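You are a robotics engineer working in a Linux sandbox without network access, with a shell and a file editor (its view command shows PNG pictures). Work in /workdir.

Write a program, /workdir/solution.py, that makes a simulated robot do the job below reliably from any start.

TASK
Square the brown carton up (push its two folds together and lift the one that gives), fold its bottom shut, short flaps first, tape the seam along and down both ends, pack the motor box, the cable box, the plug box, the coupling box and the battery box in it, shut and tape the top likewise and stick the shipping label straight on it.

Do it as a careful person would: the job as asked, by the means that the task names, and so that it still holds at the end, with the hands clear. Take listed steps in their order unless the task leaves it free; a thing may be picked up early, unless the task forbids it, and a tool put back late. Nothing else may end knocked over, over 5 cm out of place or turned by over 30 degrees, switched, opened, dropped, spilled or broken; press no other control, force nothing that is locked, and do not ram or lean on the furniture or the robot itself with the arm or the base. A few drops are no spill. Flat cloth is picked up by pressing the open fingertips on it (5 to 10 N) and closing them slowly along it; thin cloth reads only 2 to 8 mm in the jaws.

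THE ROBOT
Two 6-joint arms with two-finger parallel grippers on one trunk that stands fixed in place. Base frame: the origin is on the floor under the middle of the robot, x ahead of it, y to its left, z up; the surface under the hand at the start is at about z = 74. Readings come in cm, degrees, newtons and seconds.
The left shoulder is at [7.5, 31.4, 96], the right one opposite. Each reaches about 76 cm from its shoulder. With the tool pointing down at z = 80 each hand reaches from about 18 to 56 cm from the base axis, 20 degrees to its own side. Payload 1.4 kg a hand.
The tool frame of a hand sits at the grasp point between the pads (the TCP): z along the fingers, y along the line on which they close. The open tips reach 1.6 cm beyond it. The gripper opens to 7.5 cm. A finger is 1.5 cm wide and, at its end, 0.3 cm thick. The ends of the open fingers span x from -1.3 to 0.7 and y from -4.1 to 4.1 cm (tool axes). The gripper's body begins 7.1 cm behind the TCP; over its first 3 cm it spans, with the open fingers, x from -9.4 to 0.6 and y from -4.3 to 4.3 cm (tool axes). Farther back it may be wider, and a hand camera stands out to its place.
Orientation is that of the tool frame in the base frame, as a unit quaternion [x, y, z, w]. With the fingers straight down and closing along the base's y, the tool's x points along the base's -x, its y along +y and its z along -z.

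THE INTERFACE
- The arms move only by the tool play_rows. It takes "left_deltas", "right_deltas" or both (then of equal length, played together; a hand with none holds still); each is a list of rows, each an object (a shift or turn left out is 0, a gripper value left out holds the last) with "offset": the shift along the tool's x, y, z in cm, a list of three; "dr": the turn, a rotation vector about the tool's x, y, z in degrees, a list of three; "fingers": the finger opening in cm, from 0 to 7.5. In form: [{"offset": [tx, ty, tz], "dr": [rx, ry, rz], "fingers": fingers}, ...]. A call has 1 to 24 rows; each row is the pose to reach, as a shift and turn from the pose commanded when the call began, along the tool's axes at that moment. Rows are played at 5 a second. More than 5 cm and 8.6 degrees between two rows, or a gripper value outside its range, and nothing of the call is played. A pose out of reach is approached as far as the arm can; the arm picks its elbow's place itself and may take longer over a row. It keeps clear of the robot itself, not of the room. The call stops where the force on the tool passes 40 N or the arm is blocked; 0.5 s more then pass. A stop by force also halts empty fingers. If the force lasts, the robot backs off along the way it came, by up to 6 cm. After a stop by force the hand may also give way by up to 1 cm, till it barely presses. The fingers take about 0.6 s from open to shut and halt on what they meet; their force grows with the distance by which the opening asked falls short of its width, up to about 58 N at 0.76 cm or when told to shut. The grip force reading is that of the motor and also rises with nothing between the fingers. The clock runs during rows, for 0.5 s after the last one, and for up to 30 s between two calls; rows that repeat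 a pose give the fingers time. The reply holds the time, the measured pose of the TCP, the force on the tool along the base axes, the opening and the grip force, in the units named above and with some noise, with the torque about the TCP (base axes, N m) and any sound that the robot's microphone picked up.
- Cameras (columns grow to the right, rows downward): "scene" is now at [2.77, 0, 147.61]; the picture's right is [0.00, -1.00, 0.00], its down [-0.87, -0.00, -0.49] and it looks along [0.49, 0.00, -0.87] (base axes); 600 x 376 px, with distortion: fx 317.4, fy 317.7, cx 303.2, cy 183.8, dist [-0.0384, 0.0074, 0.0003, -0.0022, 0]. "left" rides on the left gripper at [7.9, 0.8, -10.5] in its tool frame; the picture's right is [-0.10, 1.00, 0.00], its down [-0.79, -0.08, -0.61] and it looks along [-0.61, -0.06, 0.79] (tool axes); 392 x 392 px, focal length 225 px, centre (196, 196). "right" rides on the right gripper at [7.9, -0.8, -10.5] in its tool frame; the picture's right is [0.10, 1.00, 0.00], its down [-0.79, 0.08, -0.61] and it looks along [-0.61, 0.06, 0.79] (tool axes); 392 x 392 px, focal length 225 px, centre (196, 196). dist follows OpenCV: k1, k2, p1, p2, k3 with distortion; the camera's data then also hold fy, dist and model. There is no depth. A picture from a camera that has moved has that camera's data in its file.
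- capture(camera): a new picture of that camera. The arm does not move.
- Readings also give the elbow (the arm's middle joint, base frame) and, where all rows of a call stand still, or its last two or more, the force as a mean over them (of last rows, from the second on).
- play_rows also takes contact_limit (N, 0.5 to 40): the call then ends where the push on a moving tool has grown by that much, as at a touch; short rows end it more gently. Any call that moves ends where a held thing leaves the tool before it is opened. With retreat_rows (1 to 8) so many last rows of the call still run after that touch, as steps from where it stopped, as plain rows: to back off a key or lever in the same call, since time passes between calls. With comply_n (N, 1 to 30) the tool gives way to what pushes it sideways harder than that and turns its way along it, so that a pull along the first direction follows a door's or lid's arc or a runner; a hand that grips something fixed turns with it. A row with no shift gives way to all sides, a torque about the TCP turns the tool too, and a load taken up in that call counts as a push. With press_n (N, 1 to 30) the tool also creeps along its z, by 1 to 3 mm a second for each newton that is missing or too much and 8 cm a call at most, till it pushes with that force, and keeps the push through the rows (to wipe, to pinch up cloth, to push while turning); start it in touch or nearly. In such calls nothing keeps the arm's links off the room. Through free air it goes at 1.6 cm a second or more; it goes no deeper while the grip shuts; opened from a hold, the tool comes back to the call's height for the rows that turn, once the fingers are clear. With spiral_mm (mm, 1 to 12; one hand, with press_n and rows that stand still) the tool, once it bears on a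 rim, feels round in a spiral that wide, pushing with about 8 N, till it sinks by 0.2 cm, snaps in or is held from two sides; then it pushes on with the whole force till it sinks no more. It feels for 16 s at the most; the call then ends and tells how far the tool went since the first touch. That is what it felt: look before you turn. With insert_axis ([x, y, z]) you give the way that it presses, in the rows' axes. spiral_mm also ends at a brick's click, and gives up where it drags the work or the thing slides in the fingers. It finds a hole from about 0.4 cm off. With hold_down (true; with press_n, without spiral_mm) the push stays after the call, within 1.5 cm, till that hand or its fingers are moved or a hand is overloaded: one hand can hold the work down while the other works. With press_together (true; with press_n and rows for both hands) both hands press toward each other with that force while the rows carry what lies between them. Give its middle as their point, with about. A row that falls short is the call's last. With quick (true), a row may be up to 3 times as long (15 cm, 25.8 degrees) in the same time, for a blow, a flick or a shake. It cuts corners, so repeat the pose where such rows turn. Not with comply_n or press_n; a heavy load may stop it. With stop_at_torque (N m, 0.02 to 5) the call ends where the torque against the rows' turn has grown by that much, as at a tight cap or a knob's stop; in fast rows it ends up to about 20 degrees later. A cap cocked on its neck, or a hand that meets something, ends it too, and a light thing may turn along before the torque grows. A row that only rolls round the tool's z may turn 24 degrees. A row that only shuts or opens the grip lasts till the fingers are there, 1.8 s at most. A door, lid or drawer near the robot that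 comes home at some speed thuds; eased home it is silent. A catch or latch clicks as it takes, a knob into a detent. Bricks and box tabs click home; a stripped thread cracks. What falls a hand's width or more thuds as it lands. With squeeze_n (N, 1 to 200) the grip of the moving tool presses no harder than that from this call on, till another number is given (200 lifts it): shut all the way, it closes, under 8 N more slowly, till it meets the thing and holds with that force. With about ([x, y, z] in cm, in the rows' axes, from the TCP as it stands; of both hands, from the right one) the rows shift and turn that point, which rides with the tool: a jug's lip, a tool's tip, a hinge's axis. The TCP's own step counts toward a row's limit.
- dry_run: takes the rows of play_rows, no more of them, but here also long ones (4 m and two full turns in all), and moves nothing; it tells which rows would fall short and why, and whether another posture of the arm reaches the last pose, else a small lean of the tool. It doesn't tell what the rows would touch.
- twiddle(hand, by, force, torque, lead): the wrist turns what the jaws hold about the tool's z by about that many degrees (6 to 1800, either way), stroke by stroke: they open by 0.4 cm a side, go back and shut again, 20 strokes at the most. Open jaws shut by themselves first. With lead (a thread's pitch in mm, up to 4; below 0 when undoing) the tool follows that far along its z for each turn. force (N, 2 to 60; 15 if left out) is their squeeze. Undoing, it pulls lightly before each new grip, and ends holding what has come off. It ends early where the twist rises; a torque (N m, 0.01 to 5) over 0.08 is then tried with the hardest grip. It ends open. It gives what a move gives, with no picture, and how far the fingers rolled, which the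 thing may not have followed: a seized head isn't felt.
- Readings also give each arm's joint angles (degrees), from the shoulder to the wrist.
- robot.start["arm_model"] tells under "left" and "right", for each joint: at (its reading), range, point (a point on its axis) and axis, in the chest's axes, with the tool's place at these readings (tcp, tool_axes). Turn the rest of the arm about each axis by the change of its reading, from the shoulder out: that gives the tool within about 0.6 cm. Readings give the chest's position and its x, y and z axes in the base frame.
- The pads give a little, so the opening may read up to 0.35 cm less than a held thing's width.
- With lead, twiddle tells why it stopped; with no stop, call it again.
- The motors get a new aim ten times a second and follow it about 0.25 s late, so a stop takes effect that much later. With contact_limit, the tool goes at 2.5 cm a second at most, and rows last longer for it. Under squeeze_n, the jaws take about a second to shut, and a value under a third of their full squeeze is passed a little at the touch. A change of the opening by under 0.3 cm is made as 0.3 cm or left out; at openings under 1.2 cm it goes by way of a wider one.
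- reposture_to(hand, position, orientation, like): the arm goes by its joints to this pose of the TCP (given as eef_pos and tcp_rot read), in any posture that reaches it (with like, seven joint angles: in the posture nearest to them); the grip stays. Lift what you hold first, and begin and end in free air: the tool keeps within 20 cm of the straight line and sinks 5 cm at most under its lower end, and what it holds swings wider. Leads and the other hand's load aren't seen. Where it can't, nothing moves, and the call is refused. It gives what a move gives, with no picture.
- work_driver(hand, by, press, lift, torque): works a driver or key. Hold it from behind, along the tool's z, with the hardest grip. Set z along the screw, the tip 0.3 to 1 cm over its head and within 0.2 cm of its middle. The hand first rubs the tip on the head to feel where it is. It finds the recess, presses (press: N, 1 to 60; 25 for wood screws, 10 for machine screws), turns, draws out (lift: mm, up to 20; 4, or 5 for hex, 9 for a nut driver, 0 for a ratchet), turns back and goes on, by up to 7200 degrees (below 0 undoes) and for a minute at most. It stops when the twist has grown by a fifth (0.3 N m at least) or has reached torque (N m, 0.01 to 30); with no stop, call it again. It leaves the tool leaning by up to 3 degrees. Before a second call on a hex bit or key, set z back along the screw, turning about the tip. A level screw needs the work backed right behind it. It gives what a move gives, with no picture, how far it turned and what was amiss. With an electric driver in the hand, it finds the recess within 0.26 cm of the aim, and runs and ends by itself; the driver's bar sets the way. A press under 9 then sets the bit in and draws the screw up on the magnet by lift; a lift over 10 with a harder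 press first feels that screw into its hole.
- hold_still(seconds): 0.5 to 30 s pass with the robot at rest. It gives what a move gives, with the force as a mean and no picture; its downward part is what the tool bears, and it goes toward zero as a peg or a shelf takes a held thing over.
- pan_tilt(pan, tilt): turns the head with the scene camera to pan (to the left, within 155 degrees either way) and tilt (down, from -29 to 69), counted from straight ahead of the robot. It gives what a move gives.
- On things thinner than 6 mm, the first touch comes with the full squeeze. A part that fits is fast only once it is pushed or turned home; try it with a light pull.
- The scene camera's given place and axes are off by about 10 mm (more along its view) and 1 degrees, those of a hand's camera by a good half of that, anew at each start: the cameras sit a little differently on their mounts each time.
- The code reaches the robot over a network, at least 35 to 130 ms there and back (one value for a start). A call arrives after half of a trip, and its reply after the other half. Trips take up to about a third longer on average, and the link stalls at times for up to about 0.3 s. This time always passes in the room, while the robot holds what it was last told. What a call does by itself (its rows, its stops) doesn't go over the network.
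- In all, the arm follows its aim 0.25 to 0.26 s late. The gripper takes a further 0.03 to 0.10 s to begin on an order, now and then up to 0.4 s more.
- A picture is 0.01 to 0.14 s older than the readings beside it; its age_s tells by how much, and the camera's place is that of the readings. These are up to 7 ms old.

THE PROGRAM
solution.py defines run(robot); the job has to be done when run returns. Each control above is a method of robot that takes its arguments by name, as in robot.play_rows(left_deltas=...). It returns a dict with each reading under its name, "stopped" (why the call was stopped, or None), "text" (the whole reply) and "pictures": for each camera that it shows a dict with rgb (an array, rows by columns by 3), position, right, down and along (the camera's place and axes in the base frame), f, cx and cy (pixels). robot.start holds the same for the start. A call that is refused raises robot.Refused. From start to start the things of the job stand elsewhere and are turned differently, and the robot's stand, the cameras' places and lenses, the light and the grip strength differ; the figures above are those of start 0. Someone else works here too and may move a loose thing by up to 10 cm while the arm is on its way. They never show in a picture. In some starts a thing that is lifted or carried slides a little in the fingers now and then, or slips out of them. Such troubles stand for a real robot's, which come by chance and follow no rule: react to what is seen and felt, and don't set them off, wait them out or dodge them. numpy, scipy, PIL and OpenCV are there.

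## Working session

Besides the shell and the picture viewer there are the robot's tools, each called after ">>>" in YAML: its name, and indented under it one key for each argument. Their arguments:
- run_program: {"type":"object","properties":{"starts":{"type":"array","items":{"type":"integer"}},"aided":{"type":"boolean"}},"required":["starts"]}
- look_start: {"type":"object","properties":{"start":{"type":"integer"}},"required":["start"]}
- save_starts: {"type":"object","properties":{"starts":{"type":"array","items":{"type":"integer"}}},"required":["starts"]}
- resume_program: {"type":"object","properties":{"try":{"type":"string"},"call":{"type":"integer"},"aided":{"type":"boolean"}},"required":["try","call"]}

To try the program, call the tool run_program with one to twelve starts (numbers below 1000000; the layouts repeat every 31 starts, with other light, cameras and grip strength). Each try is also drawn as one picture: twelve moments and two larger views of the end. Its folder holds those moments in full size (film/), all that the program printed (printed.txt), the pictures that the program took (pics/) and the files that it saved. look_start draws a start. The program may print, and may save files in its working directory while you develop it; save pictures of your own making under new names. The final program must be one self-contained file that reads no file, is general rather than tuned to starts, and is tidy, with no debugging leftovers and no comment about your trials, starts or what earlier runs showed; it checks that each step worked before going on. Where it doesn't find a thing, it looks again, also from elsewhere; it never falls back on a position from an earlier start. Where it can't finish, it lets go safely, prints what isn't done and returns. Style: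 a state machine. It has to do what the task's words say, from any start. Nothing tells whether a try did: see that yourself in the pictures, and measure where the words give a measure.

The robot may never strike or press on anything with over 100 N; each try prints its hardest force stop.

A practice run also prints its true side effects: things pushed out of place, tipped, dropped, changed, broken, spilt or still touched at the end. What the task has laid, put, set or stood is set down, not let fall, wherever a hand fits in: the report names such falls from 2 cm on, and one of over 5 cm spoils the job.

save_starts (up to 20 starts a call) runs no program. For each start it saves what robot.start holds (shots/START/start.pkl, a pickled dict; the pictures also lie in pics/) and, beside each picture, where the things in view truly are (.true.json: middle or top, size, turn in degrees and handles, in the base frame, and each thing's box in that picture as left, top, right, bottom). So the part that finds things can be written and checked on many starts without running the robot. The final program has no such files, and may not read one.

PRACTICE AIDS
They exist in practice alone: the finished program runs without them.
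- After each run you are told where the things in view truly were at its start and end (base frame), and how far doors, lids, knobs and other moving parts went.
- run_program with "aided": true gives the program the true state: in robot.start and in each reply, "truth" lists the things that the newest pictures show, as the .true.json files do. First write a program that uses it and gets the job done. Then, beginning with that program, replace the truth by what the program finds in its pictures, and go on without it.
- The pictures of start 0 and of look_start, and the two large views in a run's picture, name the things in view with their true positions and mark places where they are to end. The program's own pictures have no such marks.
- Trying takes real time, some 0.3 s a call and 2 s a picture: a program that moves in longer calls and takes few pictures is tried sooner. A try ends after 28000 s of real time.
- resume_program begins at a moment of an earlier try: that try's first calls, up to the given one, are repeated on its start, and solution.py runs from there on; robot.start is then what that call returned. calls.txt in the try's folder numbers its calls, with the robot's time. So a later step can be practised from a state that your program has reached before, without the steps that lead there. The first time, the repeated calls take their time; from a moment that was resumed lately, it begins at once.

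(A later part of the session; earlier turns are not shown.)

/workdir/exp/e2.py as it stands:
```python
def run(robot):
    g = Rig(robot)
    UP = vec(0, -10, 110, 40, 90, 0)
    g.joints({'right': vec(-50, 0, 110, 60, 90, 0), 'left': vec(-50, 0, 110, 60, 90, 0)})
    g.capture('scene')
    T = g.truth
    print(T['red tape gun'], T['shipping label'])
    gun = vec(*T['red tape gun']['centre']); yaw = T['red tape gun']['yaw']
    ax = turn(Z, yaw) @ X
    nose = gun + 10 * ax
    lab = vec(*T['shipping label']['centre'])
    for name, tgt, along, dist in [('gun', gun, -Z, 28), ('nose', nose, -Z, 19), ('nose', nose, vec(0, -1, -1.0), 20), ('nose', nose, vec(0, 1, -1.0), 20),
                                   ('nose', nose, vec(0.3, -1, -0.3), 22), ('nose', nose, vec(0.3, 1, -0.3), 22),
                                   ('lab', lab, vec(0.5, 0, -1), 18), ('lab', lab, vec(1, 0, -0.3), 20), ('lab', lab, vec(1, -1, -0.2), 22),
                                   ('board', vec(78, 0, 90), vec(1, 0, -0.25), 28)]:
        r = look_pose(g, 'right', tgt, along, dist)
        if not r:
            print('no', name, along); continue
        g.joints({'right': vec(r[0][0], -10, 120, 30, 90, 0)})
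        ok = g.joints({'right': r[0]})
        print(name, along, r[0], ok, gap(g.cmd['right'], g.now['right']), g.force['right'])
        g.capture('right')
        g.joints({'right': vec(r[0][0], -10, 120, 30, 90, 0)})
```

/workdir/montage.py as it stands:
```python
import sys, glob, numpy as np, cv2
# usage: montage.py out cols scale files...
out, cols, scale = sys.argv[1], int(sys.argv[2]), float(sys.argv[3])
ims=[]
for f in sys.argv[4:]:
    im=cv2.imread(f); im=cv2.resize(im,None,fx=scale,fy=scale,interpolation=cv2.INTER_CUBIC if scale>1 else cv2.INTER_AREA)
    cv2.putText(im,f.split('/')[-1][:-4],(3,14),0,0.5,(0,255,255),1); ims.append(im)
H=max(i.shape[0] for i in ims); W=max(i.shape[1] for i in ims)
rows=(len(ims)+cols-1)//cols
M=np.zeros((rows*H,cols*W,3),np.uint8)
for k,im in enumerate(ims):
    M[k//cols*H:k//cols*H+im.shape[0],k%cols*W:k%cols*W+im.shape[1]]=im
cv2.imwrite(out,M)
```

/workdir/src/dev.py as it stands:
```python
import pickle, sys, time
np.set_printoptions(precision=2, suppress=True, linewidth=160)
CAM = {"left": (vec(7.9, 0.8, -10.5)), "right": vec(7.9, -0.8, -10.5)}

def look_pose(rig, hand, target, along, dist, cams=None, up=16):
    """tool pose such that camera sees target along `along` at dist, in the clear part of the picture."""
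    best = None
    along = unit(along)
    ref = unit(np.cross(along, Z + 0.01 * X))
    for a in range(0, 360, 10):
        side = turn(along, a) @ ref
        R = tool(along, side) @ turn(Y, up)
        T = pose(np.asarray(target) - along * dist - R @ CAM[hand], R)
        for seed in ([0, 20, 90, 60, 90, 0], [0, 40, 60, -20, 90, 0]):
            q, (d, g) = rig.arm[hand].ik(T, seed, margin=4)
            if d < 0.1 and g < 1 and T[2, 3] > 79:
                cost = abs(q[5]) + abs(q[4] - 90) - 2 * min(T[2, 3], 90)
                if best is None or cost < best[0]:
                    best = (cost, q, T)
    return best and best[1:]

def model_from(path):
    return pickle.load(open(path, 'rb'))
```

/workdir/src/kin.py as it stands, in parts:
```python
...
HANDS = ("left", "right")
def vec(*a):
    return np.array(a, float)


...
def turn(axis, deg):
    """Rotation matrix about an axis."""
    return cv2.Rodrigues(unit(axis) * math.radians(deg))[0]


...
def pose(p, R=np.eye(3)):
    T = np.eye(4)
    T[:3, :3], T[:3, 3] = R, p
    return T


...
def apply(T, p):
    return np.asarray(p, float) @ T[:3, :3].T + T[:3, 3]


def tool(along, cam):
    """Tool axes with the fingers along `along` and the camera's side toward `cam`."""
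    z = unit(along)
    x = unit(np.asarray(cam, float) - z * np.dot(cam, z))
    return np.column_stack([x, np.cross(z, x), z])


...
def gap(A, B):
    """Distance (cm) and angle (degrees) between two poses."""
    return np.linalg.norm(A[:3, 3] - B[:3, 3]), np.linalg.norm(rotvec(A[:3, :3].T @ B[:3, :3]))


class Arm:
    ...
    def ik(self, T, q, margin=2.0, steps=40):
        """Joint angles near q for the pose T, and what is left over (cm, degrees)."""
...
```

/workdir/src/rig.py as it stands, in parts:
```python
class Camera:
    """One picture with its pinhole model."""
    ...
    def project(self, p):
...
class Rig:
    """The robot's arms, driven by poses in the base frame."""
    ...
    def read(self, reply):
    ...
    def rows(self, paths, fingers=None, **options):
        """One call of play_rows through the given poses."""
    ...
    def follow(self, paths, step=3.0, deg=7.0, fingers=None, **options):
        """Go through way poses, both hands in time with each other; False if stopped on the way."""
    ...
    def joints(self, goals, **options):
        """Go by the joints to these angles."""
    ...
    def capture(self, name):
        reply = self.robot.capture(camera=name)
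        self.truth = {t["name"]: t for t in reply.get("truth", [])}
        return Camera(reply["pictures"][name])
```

View /workdir/view/a.png

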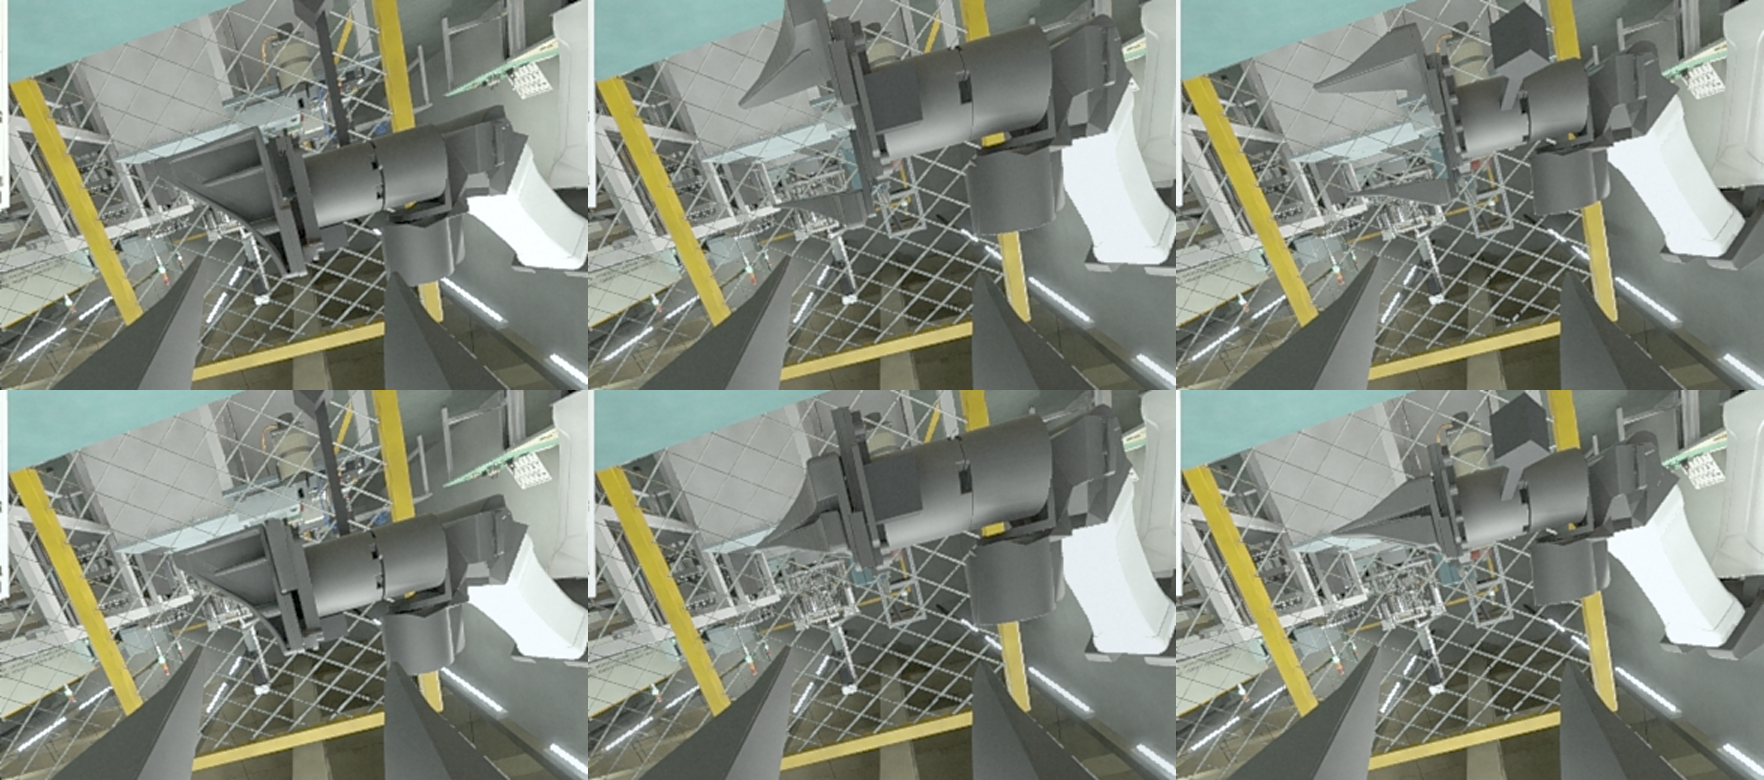

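```bash
cd /workdir; cat > layouts.py <<'EOF'
import json, numpy as np, cv2, pickle
exec(open('src/kin.py').read()); exec(open('src/rig.py').read())
def truth(i):
    T={}
    for c in ['scene','left','right']:
        for t in json.load(open(f'shots/{i}/pics/000_{c}.true.json'))['things']: T[t['name']]=t
    return T
if __name__=='__main__':
    S=3.0; tiles=[]
    def px(p): return (int(220-p[1]*S), int(300-p[0]*S))
    for i in range(20):
        T=truth(i)
        cam=Camera(pickle.load(open(f'shots/{i}/start.pkl','rb'))['pictures']['scene'])
        yy,xx=np.mgrid[0:300,0:440]
        P=np.stack([(300-yy)/S,(220-xx)/S,74+0*xx],-1)
        uv=cam.project(P).astype(np.float32)
        im=cv2.remap(cam.rgb[...,::-1],uv[...,0],uv[...,1],cv2.INTER_LINEAR)
        def rect(c,s,yaw,col):
            R=turn(Z,yaw); pts=[px(np.array(c)+R@vec(a*s[0]/2,b*s[1]/2,0)) for a,b in((1,1),(1,-1),(-1,-1),(-1,1))]
            cv2.polylines(im,[np.array(pts)],True,col,1)
        for n,t in T.items():
            if 'size' in t and 'centre' in t and n!='brown carton': rect(t['centre'],t['size'],t['yaw'],(0,255,255))
        t=T['brown carton inside']; R=turn(Z,t['yaw']); c=vec(*t['top'])+R@vec(8.5,4.45,0)
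        rect(c,(41,27.1),t['yaw'],(255,255,255))
        print(i,c[:2].round(1),t['yaw']+90,[ (T[n]['centre'][:2],T[n]['yaw']) if n in T else None for n in('red tape gun','shipping label','carton leaflet')])
        for s in(1,-1): cv2.circle(im,px((6,30*s)),int(52*S),(0,0,255),1)
        cv2.putText(im,str(i),(5,20),0,0.7,(255,255,255),2)
        tiles.append(im)
    cv2.imwrite('view/a.png',np.vstack([np.hstack(tiles[k*4:k*4+4]) for k in range(5)]))
EOF
python3 layouts.py
```

```text
0 [37.5 -3.2] 14.0 [None, ([74.9, -43.0], -65.0), None]
1 [35.6  0.4] 25.0 [([41.1, -34.1], -6.0), ([64.1, -33.0], -90.0), None]
2 [38.4 -9.3] -4.0 [([40.4, -40.6], 10.0), ([64.5, -38.0], -90.0), None]
3 [46.5 -6.7] 26.0 [None, None, None]
4 [ 46.9 -13. ] -14.0 [([50.0, -44.0], 1.0), None, None]
5 [ 48.7 -11.7] 18.0 [None, ([69.2, -41.6], -75.0), None]
6 [ 36.9 -12.9] -21.0 [None, ([66.8, -37.1], -82.0), None]
7 [47.7  3.1] -15.0 [None, ([71.2, -26.2], -102.0), None]
8 [36.6 -1.6] -16.0 [None, ([69.3, -35.2], -76.0), None]
9 [ 34.1 -13.9] -29.0 [([36.1, -48.9], 14.0), ([61.0, -43.6], -56.0), None]
10 [42.2 -7.3] -9.0 [None, ([67.0, -37.1], -120.0), None]
11 [49. -5.] 0.0 [None, ([74.5, -38.0], -90.0), None]
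12 [42.7 -8.2] -29.0 [([40.5, -40.0], 8.0), ([70.2, -45.3], -110.0), None]
13 [39.  5.] 0.0 [None, ([64.5, -28.0], -90.0), None]
14 [44.  0.] 0.0 [None, ([69.5, -33.0], -90.0), None]
15 [ 40.5 -11.3] 14.0 [None, ([64.8, -32.1], -87.0), None]
16 [ 42.1 -15.3] 3.0 [None, None, None]
17 [39.  0.] 0.0 [([40.4, -35.6], 10.0), ([64.5, -33.0], -90.0), None]
18 [51.1  2.8] 12.0 [([45.5, -30.7], 31.0), ([76.5, -23.4], -94.0), None]
19 [44.2 -2.3] 0.0 [None, ([72.1, -34.6], -55.0), None]
```

View /workdir/view/a.png

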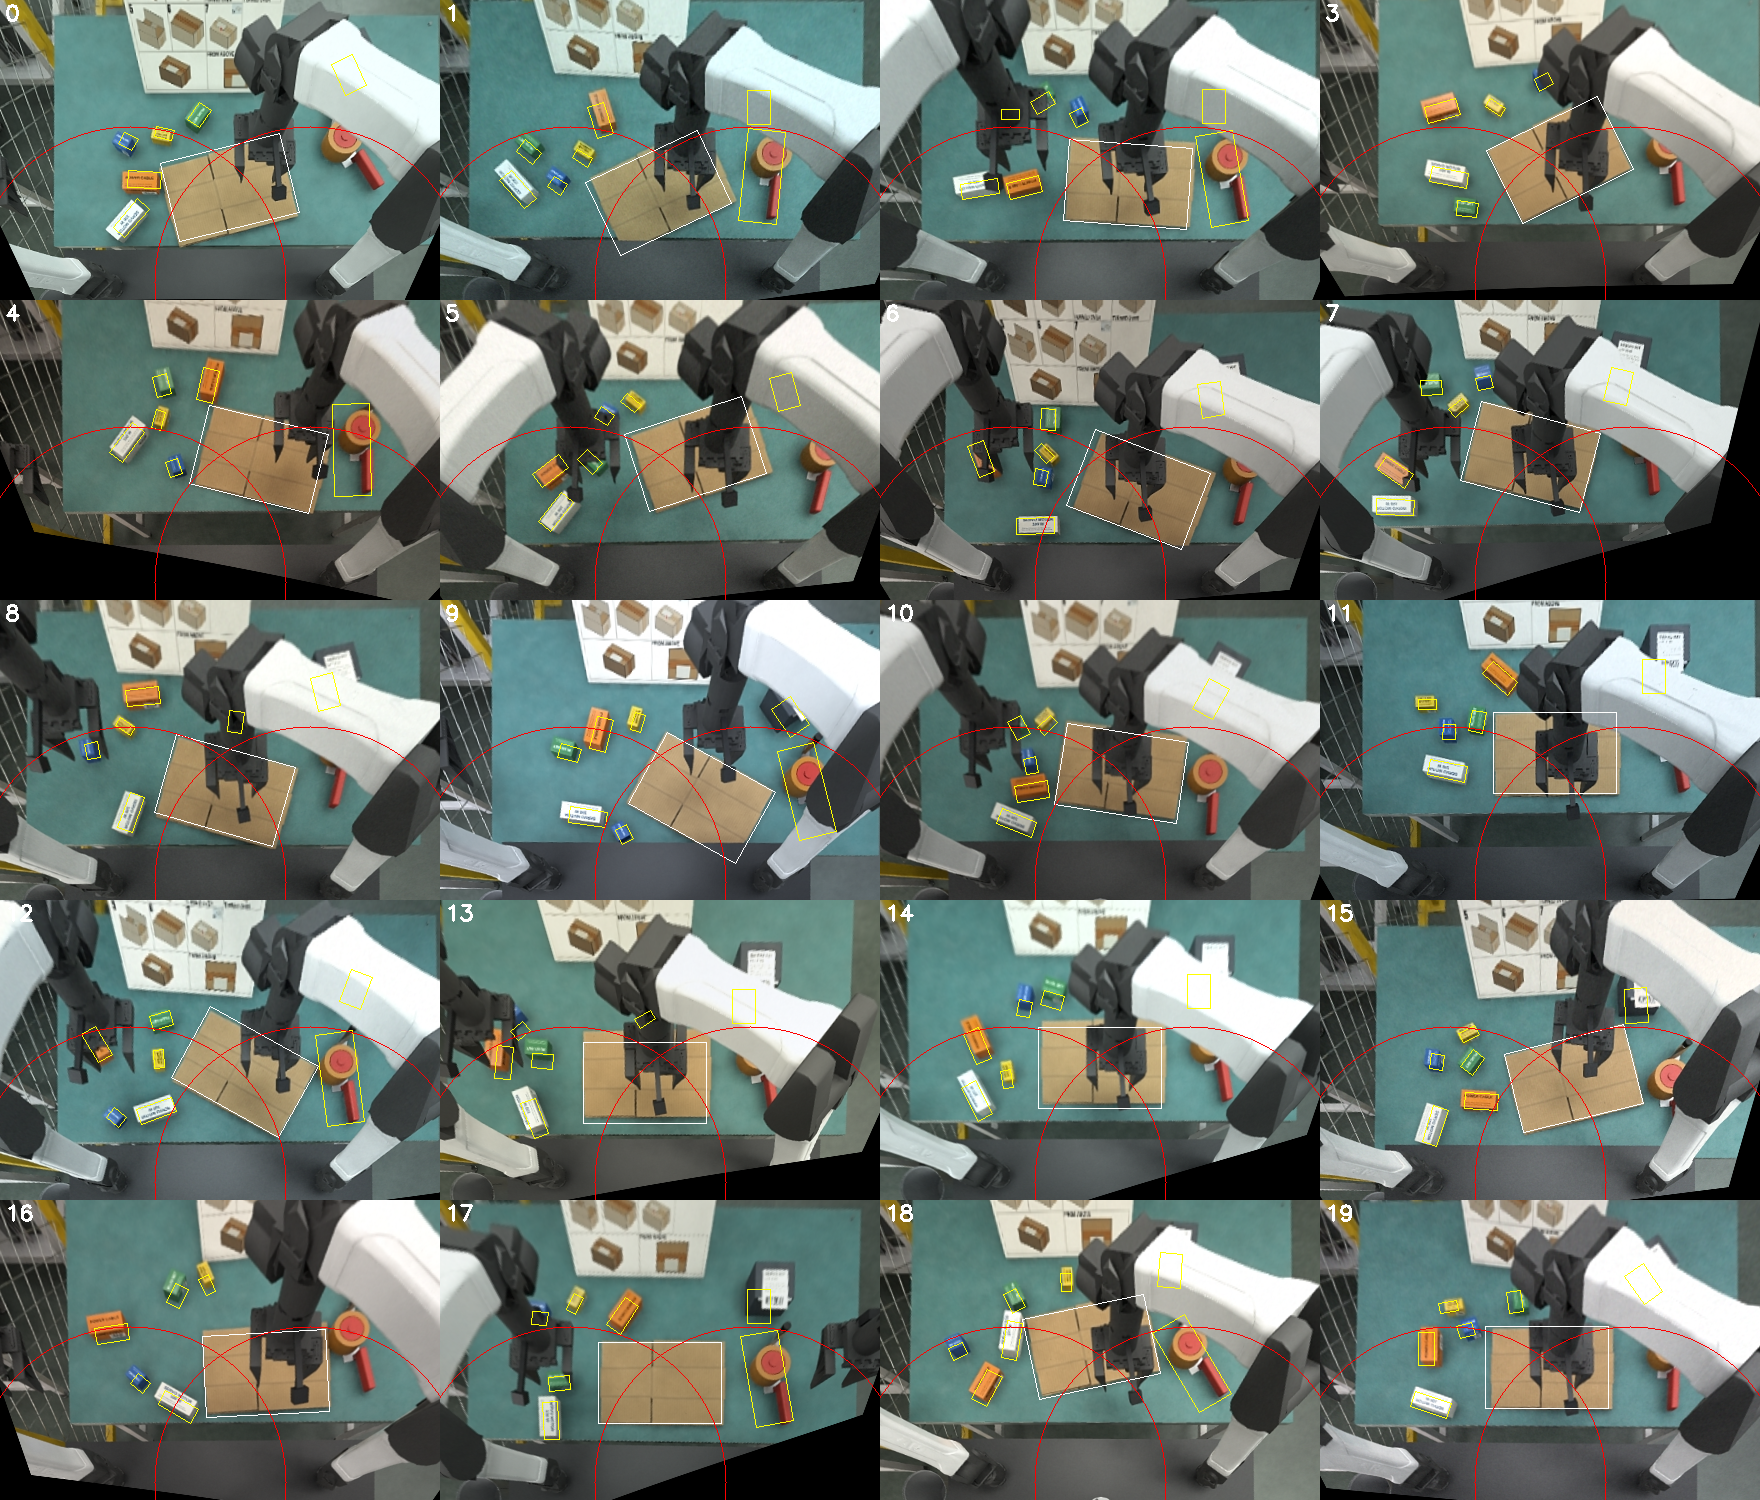

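```bash
cd /workdir; cat >> src/dev.py <<'EOF'

TIP = vec(-0.3, 0, 1.6)
def tip(p, R, off=TIP):
    return pose(np.asarray(p, float) - R @ off, R)

def solve(g, hand, T, quiet=False):
    best=None
    for seed in (g.q[hand], [0, 20, 90, 60, 90, 0], [0, 40, 60, -20, 90, 0],[30,20,110,-30,90,0]):
        q,(d,a)=g.arm[hand].ik(T,seed,margin=2)
        if d<0.1 and a<1: return q
    if quiet: return None
    print('unreachable', hand, T[:3,3], d, a, q)
    raise SystemExit

def goto(g, **T):
    return g.joints({h: solve(g,h,t) for h,t in T.items()})

def state(g, tag='', hands=HANDS):
    print(tag, 't=%.0f'%g.time, ' | '.join('%s tip %s err %s %.1f F %s op %.2f'%(h[0], apply(g.now[h],TIP), apply(g.now[h],TIP)-apply(g.cmd[h],TIP), gap(g.now[h],g.cmd[h])[1], g.force[h], g.opening[h]) for h in hands))

def carton(g, cam='scene'):
    c=g.capture(cam); T=g.truth
    s=''
    for n,t in T.items():
        if n=='brown carton': s+=' front %s yaw %s tilt %s;'%(t['centre'],t['yaw'],t['tilt'])
        elif n=='brown carton inside': s+=' in %s yaw %s;'%(t['top'],t['yaw'])
        elif n.startswith('brown carton'): s+=' %s=%.0f'%(''.join(w[0] for w in n.split()[2:]),t['now'])
    print('   ',s)
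    return c
EOF
cat > exp/e4.py <<'EOF'
def run(robot):
    g = Rig(robot)
    C = pose(vec(39,8.5,74))
    RL = tool(vec(0,-math.sin(0.6),-math.cos(0.6)), -X); RR = tool(vec(0,math.sin(0.6),-math.cos(0.6)), -X)
    L = lambda y,z,R=RL: C@tip(vec(0,y,z),R)
    Rr = lambda y,z,R=RR: C@tip(vec(0,y,z),R)
    g.rows({h:[g.cmd[h]]*2 for h in HANDS},{'left':0,'right':0})
    goto(g,left=L(14.5,10),right=Rr(-31.5,10)); state(g)
    for z in (2,0.5,0,-0.5,-1):
        g.follow({'left':[L(14.5,z)],'right':[Rr(-31.5,z)]}); state(g,z)
    carton(g)
    for d in (1,2,3,4):
        g.follow({'left':[L(14.5-d,-0.5)],'right':[Rr(-31.5+d,-0.5)]}); state(g,d)
    carton(g)
    for a in (5,10,15,20,30,45,60,75,90):
        r=math.radians(a)
        g.follow({'left':[L(10.5,-0.5)],'right':[Rr(-12-15.5*math.cos(r),15.5*math.sin(r)-0.5)]},step=1); state(g,a)
        carton(g)
EOF
cat > mk.sh <<'EOF'
#!/bin/bash
cd /workdir; cat src/kin.py src/rig.py src/dev.py "$@" > solution.py
EOF
chmod +x mk.sh; ./mk.sh exp/e4.py
```

```text
(no output)
```

>>> run_program:
  starts: [17]
  aided: true

```text
start 17: the program ran to its end; ended at 22 s after 31 calls; force stops 0; side effects: pk carton right is still touched; pk carton left is still touched; picture: runs/006_start17/film.png
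truly, at the start (base frame, cm): brown carton middle [39.0, 8.5, 74.2], turned -90.0 degrees; motor box middle [26.4, 36.3, 76.1], turned -177.0 degrees; brown carton inside top [34.5, 8.5, 82.8], turned -90.0 degrees; cable box middle [61.4, 12.4, 75.8], turned 146.0 degrees; plug box middle [38.8, 33.5, 75.6], turned -85.0 degrees; coupling box middle [60.5, 40.1, 76.0], turned -95.0 degrees; battery box middle [65.4, 28.4, 75.3], turned -27.0 degrees; shipping label middle [64.5, -33.0, 81.5], turned -90.0 degrees; red tape gun middle [40.4, -35.6, 76.9], turned 10.0 degrees; brown carton left bottom flap middle [30.0, 12.0, 74.9], turned to 0.0 degrees (shut 90.0, open 0.0); brown carton left wall middle [39.0, 12.0, 74.9], turned to 2.0 degrees (shut 90.0, open 0.0); brown carton front bottom flap middle [29.6, 8.5, 74.2], turned to 0.0 degrees (shut 90.0, open 0.0); brown carton left top flap middle [48.0, 12.0, 74.9], turned to 0.0 degrees (shut 90.0, open 0.0); brown carton front top flap middle [48.4, 8.5, 74.2], turned to 0.0 degrees (shut 90.0, open 0.0); brown carton right bottom flap middle [30.0, -12.0, 74.5], turned to -0.0 degrees (shut 90.0, open 0.0); brown carton right wall middle [39.0, -12.0, 74.5], turned to 2.0 degrees (shut 90.0, open 0.0)
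truly, at the end (base frame, cm): brown carton middle [38.7, 9.1, 75.8], turned -92.0 degrees; motor box middle [26.4, 36.3, 76.1], turned -177.0 degrees; brown carton inside top [34.2, 10.2, 84.3], turned -92.0 degrees; cable box middle [61.4, 12.4, 75.8], turned 146.0 degrees; plug box middle [38.8, 33.5, 75.6], turned -85.0 degrees; coupling box middle [60.5, 40.1, 76.0], turned -95.0 degrees; battery box middle [65.4, 28.4, 75.3], turned -27.0 degrees; brown carton right wall middle [38.1, -4.2, 85.8], turned to 75.4 degrees (shut 90.0, open 0.0); brown carton left wall middle [39.0, 20.0, 83.0], turned to 75.4 degrees (shut 90.0, open 0.0); brown carton right top flap middle [47.1, -4.5, 85.9], turned to -0.1 degrees (shut 90.0, open 0.0); brown carton right bottom flap middle [29.1, -3.8, 85.6], turned to -0.1 degrees (shut 90.0, open 0.0); brown carton left top flap middle [48.0, 19.7, 83.1], turned to 0.0 degrees (shut 90.0, open 0.0); brown carton left bottom flap middle [30.0, 20.4, 82.9], turned to 0.0 degrees (shut 90.0, open 0.0); brown carton back wall middle [38.4, 6.8, 93.0], turned to 104.6 degrees (shut 90.0, open 0.0); brown carton front top flap middle [48.1, 8.7, 76.0], turned to 0.9 degrees (shut 90.0, open 0.0); brown carton back top flap middle [47.8, 6.5, 93.1], turned to 0.1 degrees (shut 90.0, open 0.0)
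truly, parts that move: brown carton left bottom flap turns from 90 (shut) to 0 (open) degrees: 0 at the start, 0 to 0 on the way, 0 at the end; brown carton left wall turns from 90 (shut) to 0 (open) degrees: 2 at the start, 2 to 75.4 on the way, 75.4 at the end; brown carton front bottom flap turns from 90 (shut) to 0 (open) degrees: 0 at the start, 0 to 0 on the way, 0 at the end; brown carton left top flap turns from 90 (shut) to 0 (open) degrees: 0 at the start, 0 to 0 on the way, 0 at the end; brown carton front top flap turns from 90 (shut) to 0 (open) degrees: 0 at the start, 0 to 0.9 on the way, 0.9 at the end; brown carton right bottom flap turns from 90 (shut) to 0 (open) degrees: -0 at the start, -0.1 to -0 on the way, -0.1 at the end; brown carton right wall turns from 90 (shut) to 0 (open) degrees: 2 at the start, 2 to 75.4 on the way, 75.4 at the end; brown carton back wall turns from 90 (shut) to 0 (open) degrees: 178 at the start, 104.6 to 178 on the way, 104.6 at the end
.2 -1.4] op 0.00
     front [39.0, 9.2, 74.2] yaw -91.0 tilt 0; in [34.6, 9.2, 82.9] yaw -91.0; rw=2 lw=2 ltf=0 bw=178 rbf=-0 lbf=0 btf=0
10 t=13 l tip [39.92 20.99 74.22] err [0.92 1.99 0.72] 2.9 F [4.1 9.5 7.6] op 0.00 | r tip [ 39.34 -19.64  75.07] err [ 0.34 -0.88 -1.12] 1.2 F [ 4.1 -2.7 -4.2] op 0.00
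     front [39.0, 9.2, 74.4] yaw -91.0 tilt 1; in [34.5, 9.4, 83.1] yaw -91.0; lw=2 rw=2 ltf=0 bw=178 lbf=0 rbf=-0 btf=0
15 t=14 l tip [39.92 20.99 74.21] err [0.92 1.99 0.71] 2.9 F [3.5 9.4 6.9] op 0.00 | r tip [ 39.35 -19.53  76.34] err [ 0.35 -1.06 -1.17] 1.6 F [ 4.5 -5.4 -3.5] op 0.00
     front [39.0, 9.2, 74.8] yaw -91.0 tilt 3; in [34.5, 9.7, 83.4] yaw -91.0; lw=2 rw=2 ltf=0 bw=178 lbf=0 rbf=-0 ftf=0
20 t=15 l tip [39.92 21.   74.21] err [0.92 2.   0.71] 3.0 F [5.  9.9 8.3] op 0.00 | r tip [ 39.18 -19.45  77.42] err [ 0.18 -1.39 -1.38] 1.9 F [ 2.  -4.6 -3. ] op 0.00
     front [38.9, 9.2, 75.1] yaw -91.0 tilt 4; in [34.5, 10.0, 83.7] yaw -91.0; lw=2 rw=2 ltf=0 bw=178 lbf=0 rbf=-0 ftf=0
30 t=16 l tip [39.92 21.   74.21] err [0.92 2.   0.71] 3.0 F [4.  9.5 7. ] op 0.00 | r tip [ 38.89 -19.18  79.48] err [-0.11 -2.26 -1.77] 3.7 F [-1.  -7.1 -2.8] op 0.00
     front [38.9, 9.3, 75.7] yaw -91.0 tilt 7; in [34.4, 10.5, 84.3] yaw -91.0; lw=2 rw=2 ltf=0 bw=178 lbf=0 rbf=-0 ftf=0
45 t=18 l tip [39.93 21.01 74.21] err [0.93 2.01 0.71] 3.0 F [4.6 9.5 6.6] op 0.00 | r tip [ 38.93 -18.61  82.24] err [-0.07 -4.15 -2.22] 7.6 F [ -1.8 -11.3  -1.5] op 0.00
     front [38.9, 9.4, 76.5] yaw -91.0 tilt 11; in [34.4, 11.2, 85.0] yaw -91.0; lw=2 rw=2 ltf=0 bw=178 lbf=0 rbf=-0 ftf=0 btf=0
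60 t=19 l tip [39.93 21.02 74.2 ] err [0.93 2.02 0.7 ] 3.0 F [3.7 9.8 6.9] op 0.00 | r tip [ 39.15 -18.05  84.07] err [ 0.15 -6.8  -2.85] 13.1 F [ -1.2 -19.9  -0.1] op 0.00
     front [38.9, 9.5, 77.0] yaw -91.0 tilt 14; in [34.5, 11.7, 85.4] yaw -91.0; lw=2 rw=2 ltf=0 bw=178 lbf=0 rbf=-0 ftf=-0 btf=0
75 t=21 l tip [39.93 20.98 74.21] err [0.93 1.98 0.71] 3.0 F [ 4.4 10.1  8. ] op 0.00 | r tip [38.63 -9.29 87.21] err [-0.37 -1.78 -1.27] 4.8 F [-2.1 -2.3 -1.8] op 0.00
     front [38.7, 9.0, 74.3] yaw -92.0 tilt 0; in [34.2, 9.2, 82.9] yaw -92.0; rw=68 lw=68 rtf=-0 ltf=0 rbf=-0 lbf=0 bw=112 btf=0
90 t=22 l tip [39.92 20.98 74.21] err [0.92 1.98 0.71] 3.0 F [4.4 9.2 8.7] op 0.00 | r tip [38.51 -4.87 88.88] err [-0.49 -1.37 -0.12] 2.2 F [-7.7 -4.8 -0.7] op 0.00
     front [38.7, 9.1, 75.8] yaw -92.0 tilt 7; in [34.2, 10.2, 84.3] yaw -92.0; rw=75 lw=75 rtf=-0 rbf=-0 ltf=0 lbf=0 bw=105 ftf=1
```

```bash
cd /workdir; head -14 runs/006_start17/printed.txt; cat runs/006_start17/calls.txt | tail -5; python3 montage.py view/a.png 2 1.3 $(ls runs/006_start17/pics/*scene.png | tail -n 4)
```

```text
 t=3 l tip [37.88 23.31 83.72] err [-1.12  0.31 -0.28] 3.5 F [-6.5 -2.1 -0.3] op 0.00 | r tip [ 38.11 -23.81  84.07] err [-0.88 -0.8   0.07] 2.7 F [-5.4  0.2  1.5] op 0.00
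2 t=5 l tip [39.2  23.01 76.48] err [0.2  0.01 0.48] 1.2 F [ 0.2 -0.3  2.1] op 0.00 | r tip [ 39.13 -23.51  76.63] err [ 0.13 -0.51  0.63] 1.4 F [ 0.5 -1.2  1.8] op 0.00
0.5 t=5 l tip [39.39 23.04 75.18] err [0.39 0.04 0.68] 1.2 F [ 0.5 -0.1  2.2] op 0.00 | r tip [ 39.3  -23.52  75.13] err [ 0.3  -0.52  0.63] 1.6 F [ 0.4 -1.2  2.3] op 0.00
0 t=6 l tip [39.55 23.07 74.76] err [0.55 0.07 0.76] 1.4 F [ 1.1 -1.2  3. ] op 0.00 | r tip [ 39.51 -23.55  74.73] err [ 0.51 -0.55  0.73] 1.9 F [ 0.9 -1.1  2.6] op 0.00
-0.5 t=7 l tip [39.51 23.06 74.2 ] err [0.51 0.06 0.7 ] 1.3 F [ 1.3 -0.4  4.7] op 0.00 | r tip [ 39.55 -23.4   74.61] err [ 0.55 -0.4   1.11] 1.5 F [-0.5 -0.2  6. ] op 0.00
-1 t=8 l tip [39.52 23.06 74.19] err [0.52 0.06 1.19] 1.2 F [ 1.3 -0.4  6.6] op 0.00 | r tip [ 39.59 -23.36  74.57] err [ 0.59 -0.36  1.57] 1.3 F [-1.1  0.1  8.5] op 0.00
     front [39.0, 8.5, 74.2] yaw -90.0 tilt 0; in [34.5, 8.5, 82.8] yaw -90.0; lw=2 rw=2 ltf=0 lbf=0 rbf=-0 bw=178 ftf=0
1 t=8 l tip [39.5  22.83 74.21] err [0.5  0.83 0.71] 1.1 F [4.8 4.5 5.4] op 0.00 | r tip [ 39.51 -22.61  74.44] err [ 0.51 -0.61  0.94] 1.3 F [ 0.6 -1.9  6.2] op 0.00
2 t=9 l tip [39.54 22.61 74.21] err [0.54 1.61 0.71] 1.6 F [4.2 5.8 2.3] op 0.00 | r tip [ 39.59 -21.51  74.3 ] err [ 0.59 -0.51  0.8 ] 1.4 F [ 0.8 -0.7  2.7] op 0.00
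3 t=10 l tip [39.68 21.97 74.2 ] err [0.68 1.97 0.7 ] 2.2 F [4.5 7.4 4.7] op 0.00 | r tip [ 39.62 -20.6   74.18] err [ 0.62 -0.6   0.68] 1.4 F [ 0.7 -2.7  2.8] op 0.00
4 t=11 l tip [39.9  21.18 74.21] err [0.9  2.18 0.71] 2.9 F [3.8 6.3 1.8] op 0.00 | r tip [ 39.7  -20.37  74.16] err [ 0.7  -1.37  0.66] 1.4 F [  3.8 -10.1   9.6] op 0.00
     front [39.0, 8.5, 74.2] yaw -90.0 tilt 0; in [34.5, 8.5, 82.8] yaw -90.0; rw=2 lw=2 bw=178 ltf=0 rbf=-0 lbf=0 btf=0
5 t=12 l tip [39.92 21.   74.22] err [0.92 2.   0.72] 2.9 F [ 4.8 10.2  7.3] op 0.00 | r tip [ 39.46 -19.65  74.23] err [ 0.46 -0.71 -0.62] 1.2 F [ 5.9 -4.2 -1.4] op 0.00
     front [39.0, 9.2, 74.2] yaw -91.0 tilt 0; in [34.6, 9.2, 82.9] yaw -91.0; rw=2 lw=2 ltf=0 bw=178 rbf=-0 lbf=0 btf=0
27 19.1 s capture
28 20.7 s play_rows
29 20.8 s capture
30 22.3 s play_rows
31 22.4 s capture
```

View /workdir/view/a.png

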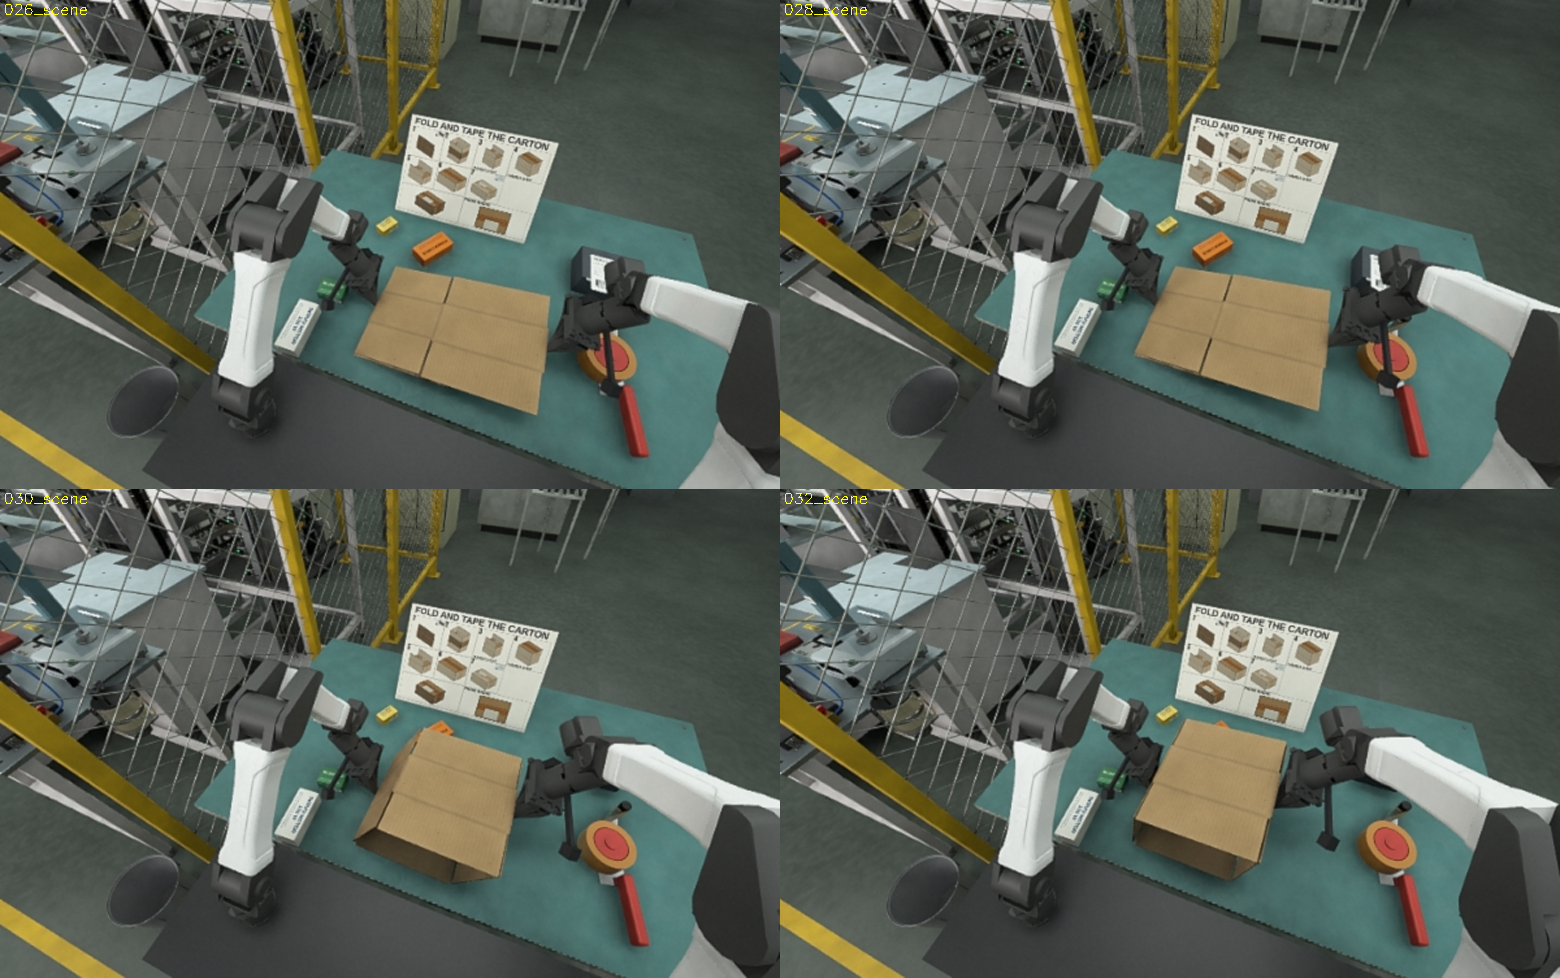

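```bash
cd /workdir; cat > exp/e5.py <<'EOF'
def run(robot):
    g = Rig(robot)
    C = pose(vec(38.7,9,74))
    RR = tool(vec(0,math.sin(0.8),-math.cos(0.8)), -X)
    Rr = lambda y,z,R=RR: C@tip(vec(0,y,z),R)
    def arc(a,r=14.5):
        a=math.radians(a); return Rr(-12-r*math.cos(a), r*math.sin(a))
    g.follow({'right':[Rr(-27,12)]},step=1); carton(g)
    robot.hold_still(seconds=5); carton(g)
    for top in (85,100,115,130):
        g.follow({'right':[arc(a) for a in range(50,top+1,5)]},step=1.5); state(g,top); carton(g)
        g.follow({'right':[arc(a,14.5) for a in range(top,45,-10)]},step=1.5); carton(g)
    robot.hold_still(seconds=20); carton(g)
EOF
./mk.sh exp/e5.py
```

```text
(no output)
```

>>> resume_program:
  try: "runs/006_start17"
  call: 28
  aided: true

```text
start 17: the program ran to its end; ended at 75 s after 22 calls; force stops 0; side effects: pk carton is still touched; picture: runs/007_start17/film.png
truly, at the start (base frame, cm): brown carton middle [39.0, 8.5, 74.2], turned -90.0 degrees; motor box middle [26.4, 36.3, 76.1], turned -177.0 degrees; brown carton inside top [34.5, 8.5, 82.8], turned -90.0 degrees; cable box middle [61.4, 12.4, 75.8], turned 146.0 degrees; plug box middle [38.8, 33.5, 75.6], turned -85.0 degrees; coupling box middle [60.5, 40.1, 76.0], turned -95.0 degrees; battery box middle [65.4, 28.4, 75.3], turned -27.0 degrees; shipping label middle [64.5, -33.0, 81.5], turned -90.0 degrees; red tape gun middle [40.4, -35.6, 76.9], turned 10.0 degrees; brown carton left bottom flap middle [30.0, 12.0, 74.9], turned to 0.0 degrees (shut 90.0, open 0.0); brown carton left wall middle [39.0, 12.0, 74.9], turned to 2.0 degrees (shut 90.0, open 0.0); brown carton front bottom flap middle [29.6, 8.5, 74.2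], turned to 0.0 degrees (shut 90.0, open 0.0); brown carton left top flap middle [48.0, 12.0, 74.9], turned to 0.0 degrees (shut 90.0, open 0.0); brown carton front top flap middle [48.4, 8.5, 74.2], turned to 0.0 degrees (shut 90.0, open 0.0); brown carton right bottom flap middle [30.0, -12.0, 74.5], turned to -0.0 degrees (shut 90.0, open 0.0); brown carton right wall middle [39.0, -12.0, 74.5], turned to 2.0 degrees (shut 90.0, open 0.0)
truly, at the end (base frame, cm): brown carton middle [39.2, 8.8, 74.2], turned -90.0 degrees; motor box middle [26.4, 36.3, 76.1], turned -177.0 degrees; brown carton inside top [34.7, 8.8, 82.8], turned -90.0 degrees; cable box middle [61.4, 12.4, 75.8], turned 146.0 degrees; plug box middle [38.8, 33.5, 75.6], turned -85.0 degrees; coupling box middle [60.5, 40.1, 76.0], turned -95.0 degrees; battery box middle [65.4, 28.4, 75.3], turned -27.0 degrees; brown carton left wall middle [39.2, 12.6, 76.5], turned to 13.4 degrees (shut 90.0, open 0.0); brown carton back wall middle [39.3, -7.7, 78.5], turned to 166.6 degrees (shut 90.0, open 0.0); brown carton left top flap middle [48.2, 12.6, 76.5], turned to 0.0 degrees (shut 90.0, open 0.0); brown carton left bottom flap middle [30.2, 12.5, 76.5], turned to 0.0 degrees (shut 90.0, open 0.0); brown carton back top flap middle [48.6, -7.7, 78.5], turned to 0.1 degrees (shut 90.0, open 0.0); brown carton back bottom flap middle [29.9, -7.8, 78.5], turned to 0.1 degrees (shut 90.0, open 0.0); brown carton right top flap middle [48.3, -11.5, 76.1], turned to -0.1 degrees (shut 90.0, open 0.0); brown carton right bottom flap middle [30.3, -11.6, 76.1], turned to -0.1 degrees (shut 90.0, open 0.0); brown carton front top flap middle [48.6, 8.8, 74.2], turned to 0.7 degrees (shut 90.0, open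 0.0)
truly, parts that move: brown carton left bottom flap turns from 90 (shut) to 0 (open) degrees: 0 at the start, 0 to 0 on the way, 0 at the end; brown carton left wall turns from 90 (shut) to 0 (open) degrees: 2 at the start, 2 to 67.2 on the way, 13.4 at the end; brown carton front bottom flap turns from 90 (shut) to 0 (open) degrees: 0 at the start, 0 to 0.4 on the way, 0.4 at the end; brown carton left top flap turns from 90 (shut) to 0 (open) degrees: 0 at the start, 0 to 0 on the way, 0 at the end; brown carton front top flap turns from 90 (shut) to 0 (open) degrees: 0 at the start, 0 to 0.9 on the way, 0.7 at the end; brown carton right bottom flap turns from 90 (shut) to 0 (open) degrees: -0 at the start, -0.1 to -0 on the way, -0.1 at the end; brown carton right wall turns from 90 (shut) to 0 (open) degrees: 2 at the start, 2 to 67.2 on the way, 13.4 at the end; brown carton back wall turns from 90 (shut) to 0 (open) degrees: 178 at the start, 112.8 to 178 on the way, 166.6 at the end
     front [39.2, 9.1, 74.2] yaw -90.0 tilt 0; in [34.7, 9.1, 82.8] yaw -90.0; lw=16 ltf=0 rw=16 bw=164 lbf=0 rbf=-0 ftf=1 btf=0
     front [39.2, 9.1, 74.2] yaw -90.0 tilt 0; in [34.7, 9.0, 82.8] yaw -90.0; lw=13 ltf=0 rw=13 lbf=0 bw=167 ftf=1 rbf=-0 fbf=0
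85 t=32 l tip [39.93 20.89 74.21] err [-0.01 -0.08  0.01] 0.2 F [3.6 8.2 6.3] op 0.00 | r tip [37.84 -3.07 88.77] err [-0.86  1.19  0.32] 5.4 F [-0.3 -1.4 -3.1] op 0.00
     front [39.2, 9.0, 74.2] yaw -90.0 tilt 0; in [34.7, 9.0, 82.8] yaw -90.0; lw=13 bw=167 ltf=0 lbf=0 bbf=0 rw=13 ftf=1 btf=0
     front [39.2, 9.0, 74.2] yaw -90.0 tilt 0; in [34.7, 9.0, 82.8] yaw -90.0; lw=13 bw=167 rw=13 ltf=0 lbf=0 btf=0 bbf=0 rbf=-0
100 t=36 l tip [39.9  20.85 74.21] err [-0.03 -0.12  0.01] 0.3 F [3.  8.4 6.5] op 0.00 | r tip [38.2   0.74 90.26] err [-0.5   1.22  1.98] 5.2 F [-5.4 -1.8 -0.4] op 0.00
     front [39.2, 9.0, 74.2] yaw -90.0 tilt 0; in [34.7, 9.0, 82.8] yaw -90.0; lw=13 ltf=0 lbf=0 bw=167 ftf=1 fbf=0 bbf=0 btf=0
     front [39.2, 9.0, 74.2] yaw -90.0 tilt 0; in [34.7, 9.0, 82.8] yaw -90.0; lw=13 bw=167 rw=13 ltf=0 lbf=0 btf=0 bbf=0 rbf=-0
115 t=43 l tip [39.9  20.81 74.21] err [-0.04 -0.16  0.01] 0.3 F [3.2 7.6 5.3] op 0.00 | r tip [38.23  4.32 89.66] err [-0.47  1.19  2.52] 5.1 F [-6.2 -3.7  0. ] op 0.00
     front [39.2, 9.0, 74.2] yaw -90.0 tilt 0; in [34.7, 8.9, 82.8] yaw -90.0; lw=13 ltf=0 lbf=0 ftf=1 bw=167 fbf=0 bbf=0 btf=0
     front [39.2, 8.9, 74.2] yaw -90.0 tilt 0; in [34.7, 8.9, 82.8] yaw -90.0; lw=13 bw=167 rw=13 ltf=0 lbf=0 btf=0 bbf=0 rbf=-0
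130 t=50 l tip [39.9  20.79 74.19] err [-0.04 -0.18 -0.01] 0.4 F [2.6 7.1 6.8] op 0.00 | r tip [38.06  7.58 87.92] err [-0.64  1.26  2.81] 4.8 F [-7.5 -4.1  0.5] op 0.00
     front [39.2, 8.9, 74.2] yaw -90.0 tilt 0; in [34.7, 8.9, 82.8] yaw -90.0; lw=13 ltf=0 lbf=0 ftf=1 fbf=0 bw=167 bbf=0 btf=0
     front [39.2, 8.9, 74.2] yaw -90.0 tilt 0; in [34.7, 8.9, 82.8] yaw -90.0; lw=13 bw=167 rw=13 ltf=0 lbf=0 btf=0 bbf=0 rbf=-0
     front [39.2, 8.8, 74.2] yaw -90.0 tilt 0; in [34.7, 8.8, 82.8] yaw -90.0; lw=13 bw=167 rw=13 ltf=0 lbf=0 btf=0 bbf=0 rbf=-0
```

```bash
cd /workdir; cat > exp/e5.py <<'EOF'
def run(robot):
    g = Rig(robot)
    C = pose(vec(38.7,9,74))
    RR = tool(vec(0,math.sin(0.8),-math.cos(0.8)), -X)
    RL = tool(vec(0,-math.sin(1.15),-math.cos(1.15)), -X)
    Rr = lambda y,z,R=RR: C@tip(vec(0,y,z),R)
    def arc(a,r=13.5):
        R=tool(turn(X,max(0,a-90)*-0.6)@RR[:,2],-X)
        a=math.radians(a); return Rr(-12-r*math.cos(a), r*math.sin(a),R)
    g.follow({'left':[C@tip(vec(0,11,-0.6),RL)]},step=1); state(g); carton(g)
    for top in (90,105,120,135):
        g.follow({'right':[arc(a) for a in range(top-15,top+1,5)]},step=1.5); state(g,top); carton(g)
    for top in (120,105,90,75,60):
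        g.follow({'right':[arc(a) for a in range(top+15,top-1,-5)]},step=1.5); state(g,top); carton(g)
    robot.hold_still(seconds=10); carton(g)
EOF
./mk.sh exp/e5.py
```

```text
(no output)
```

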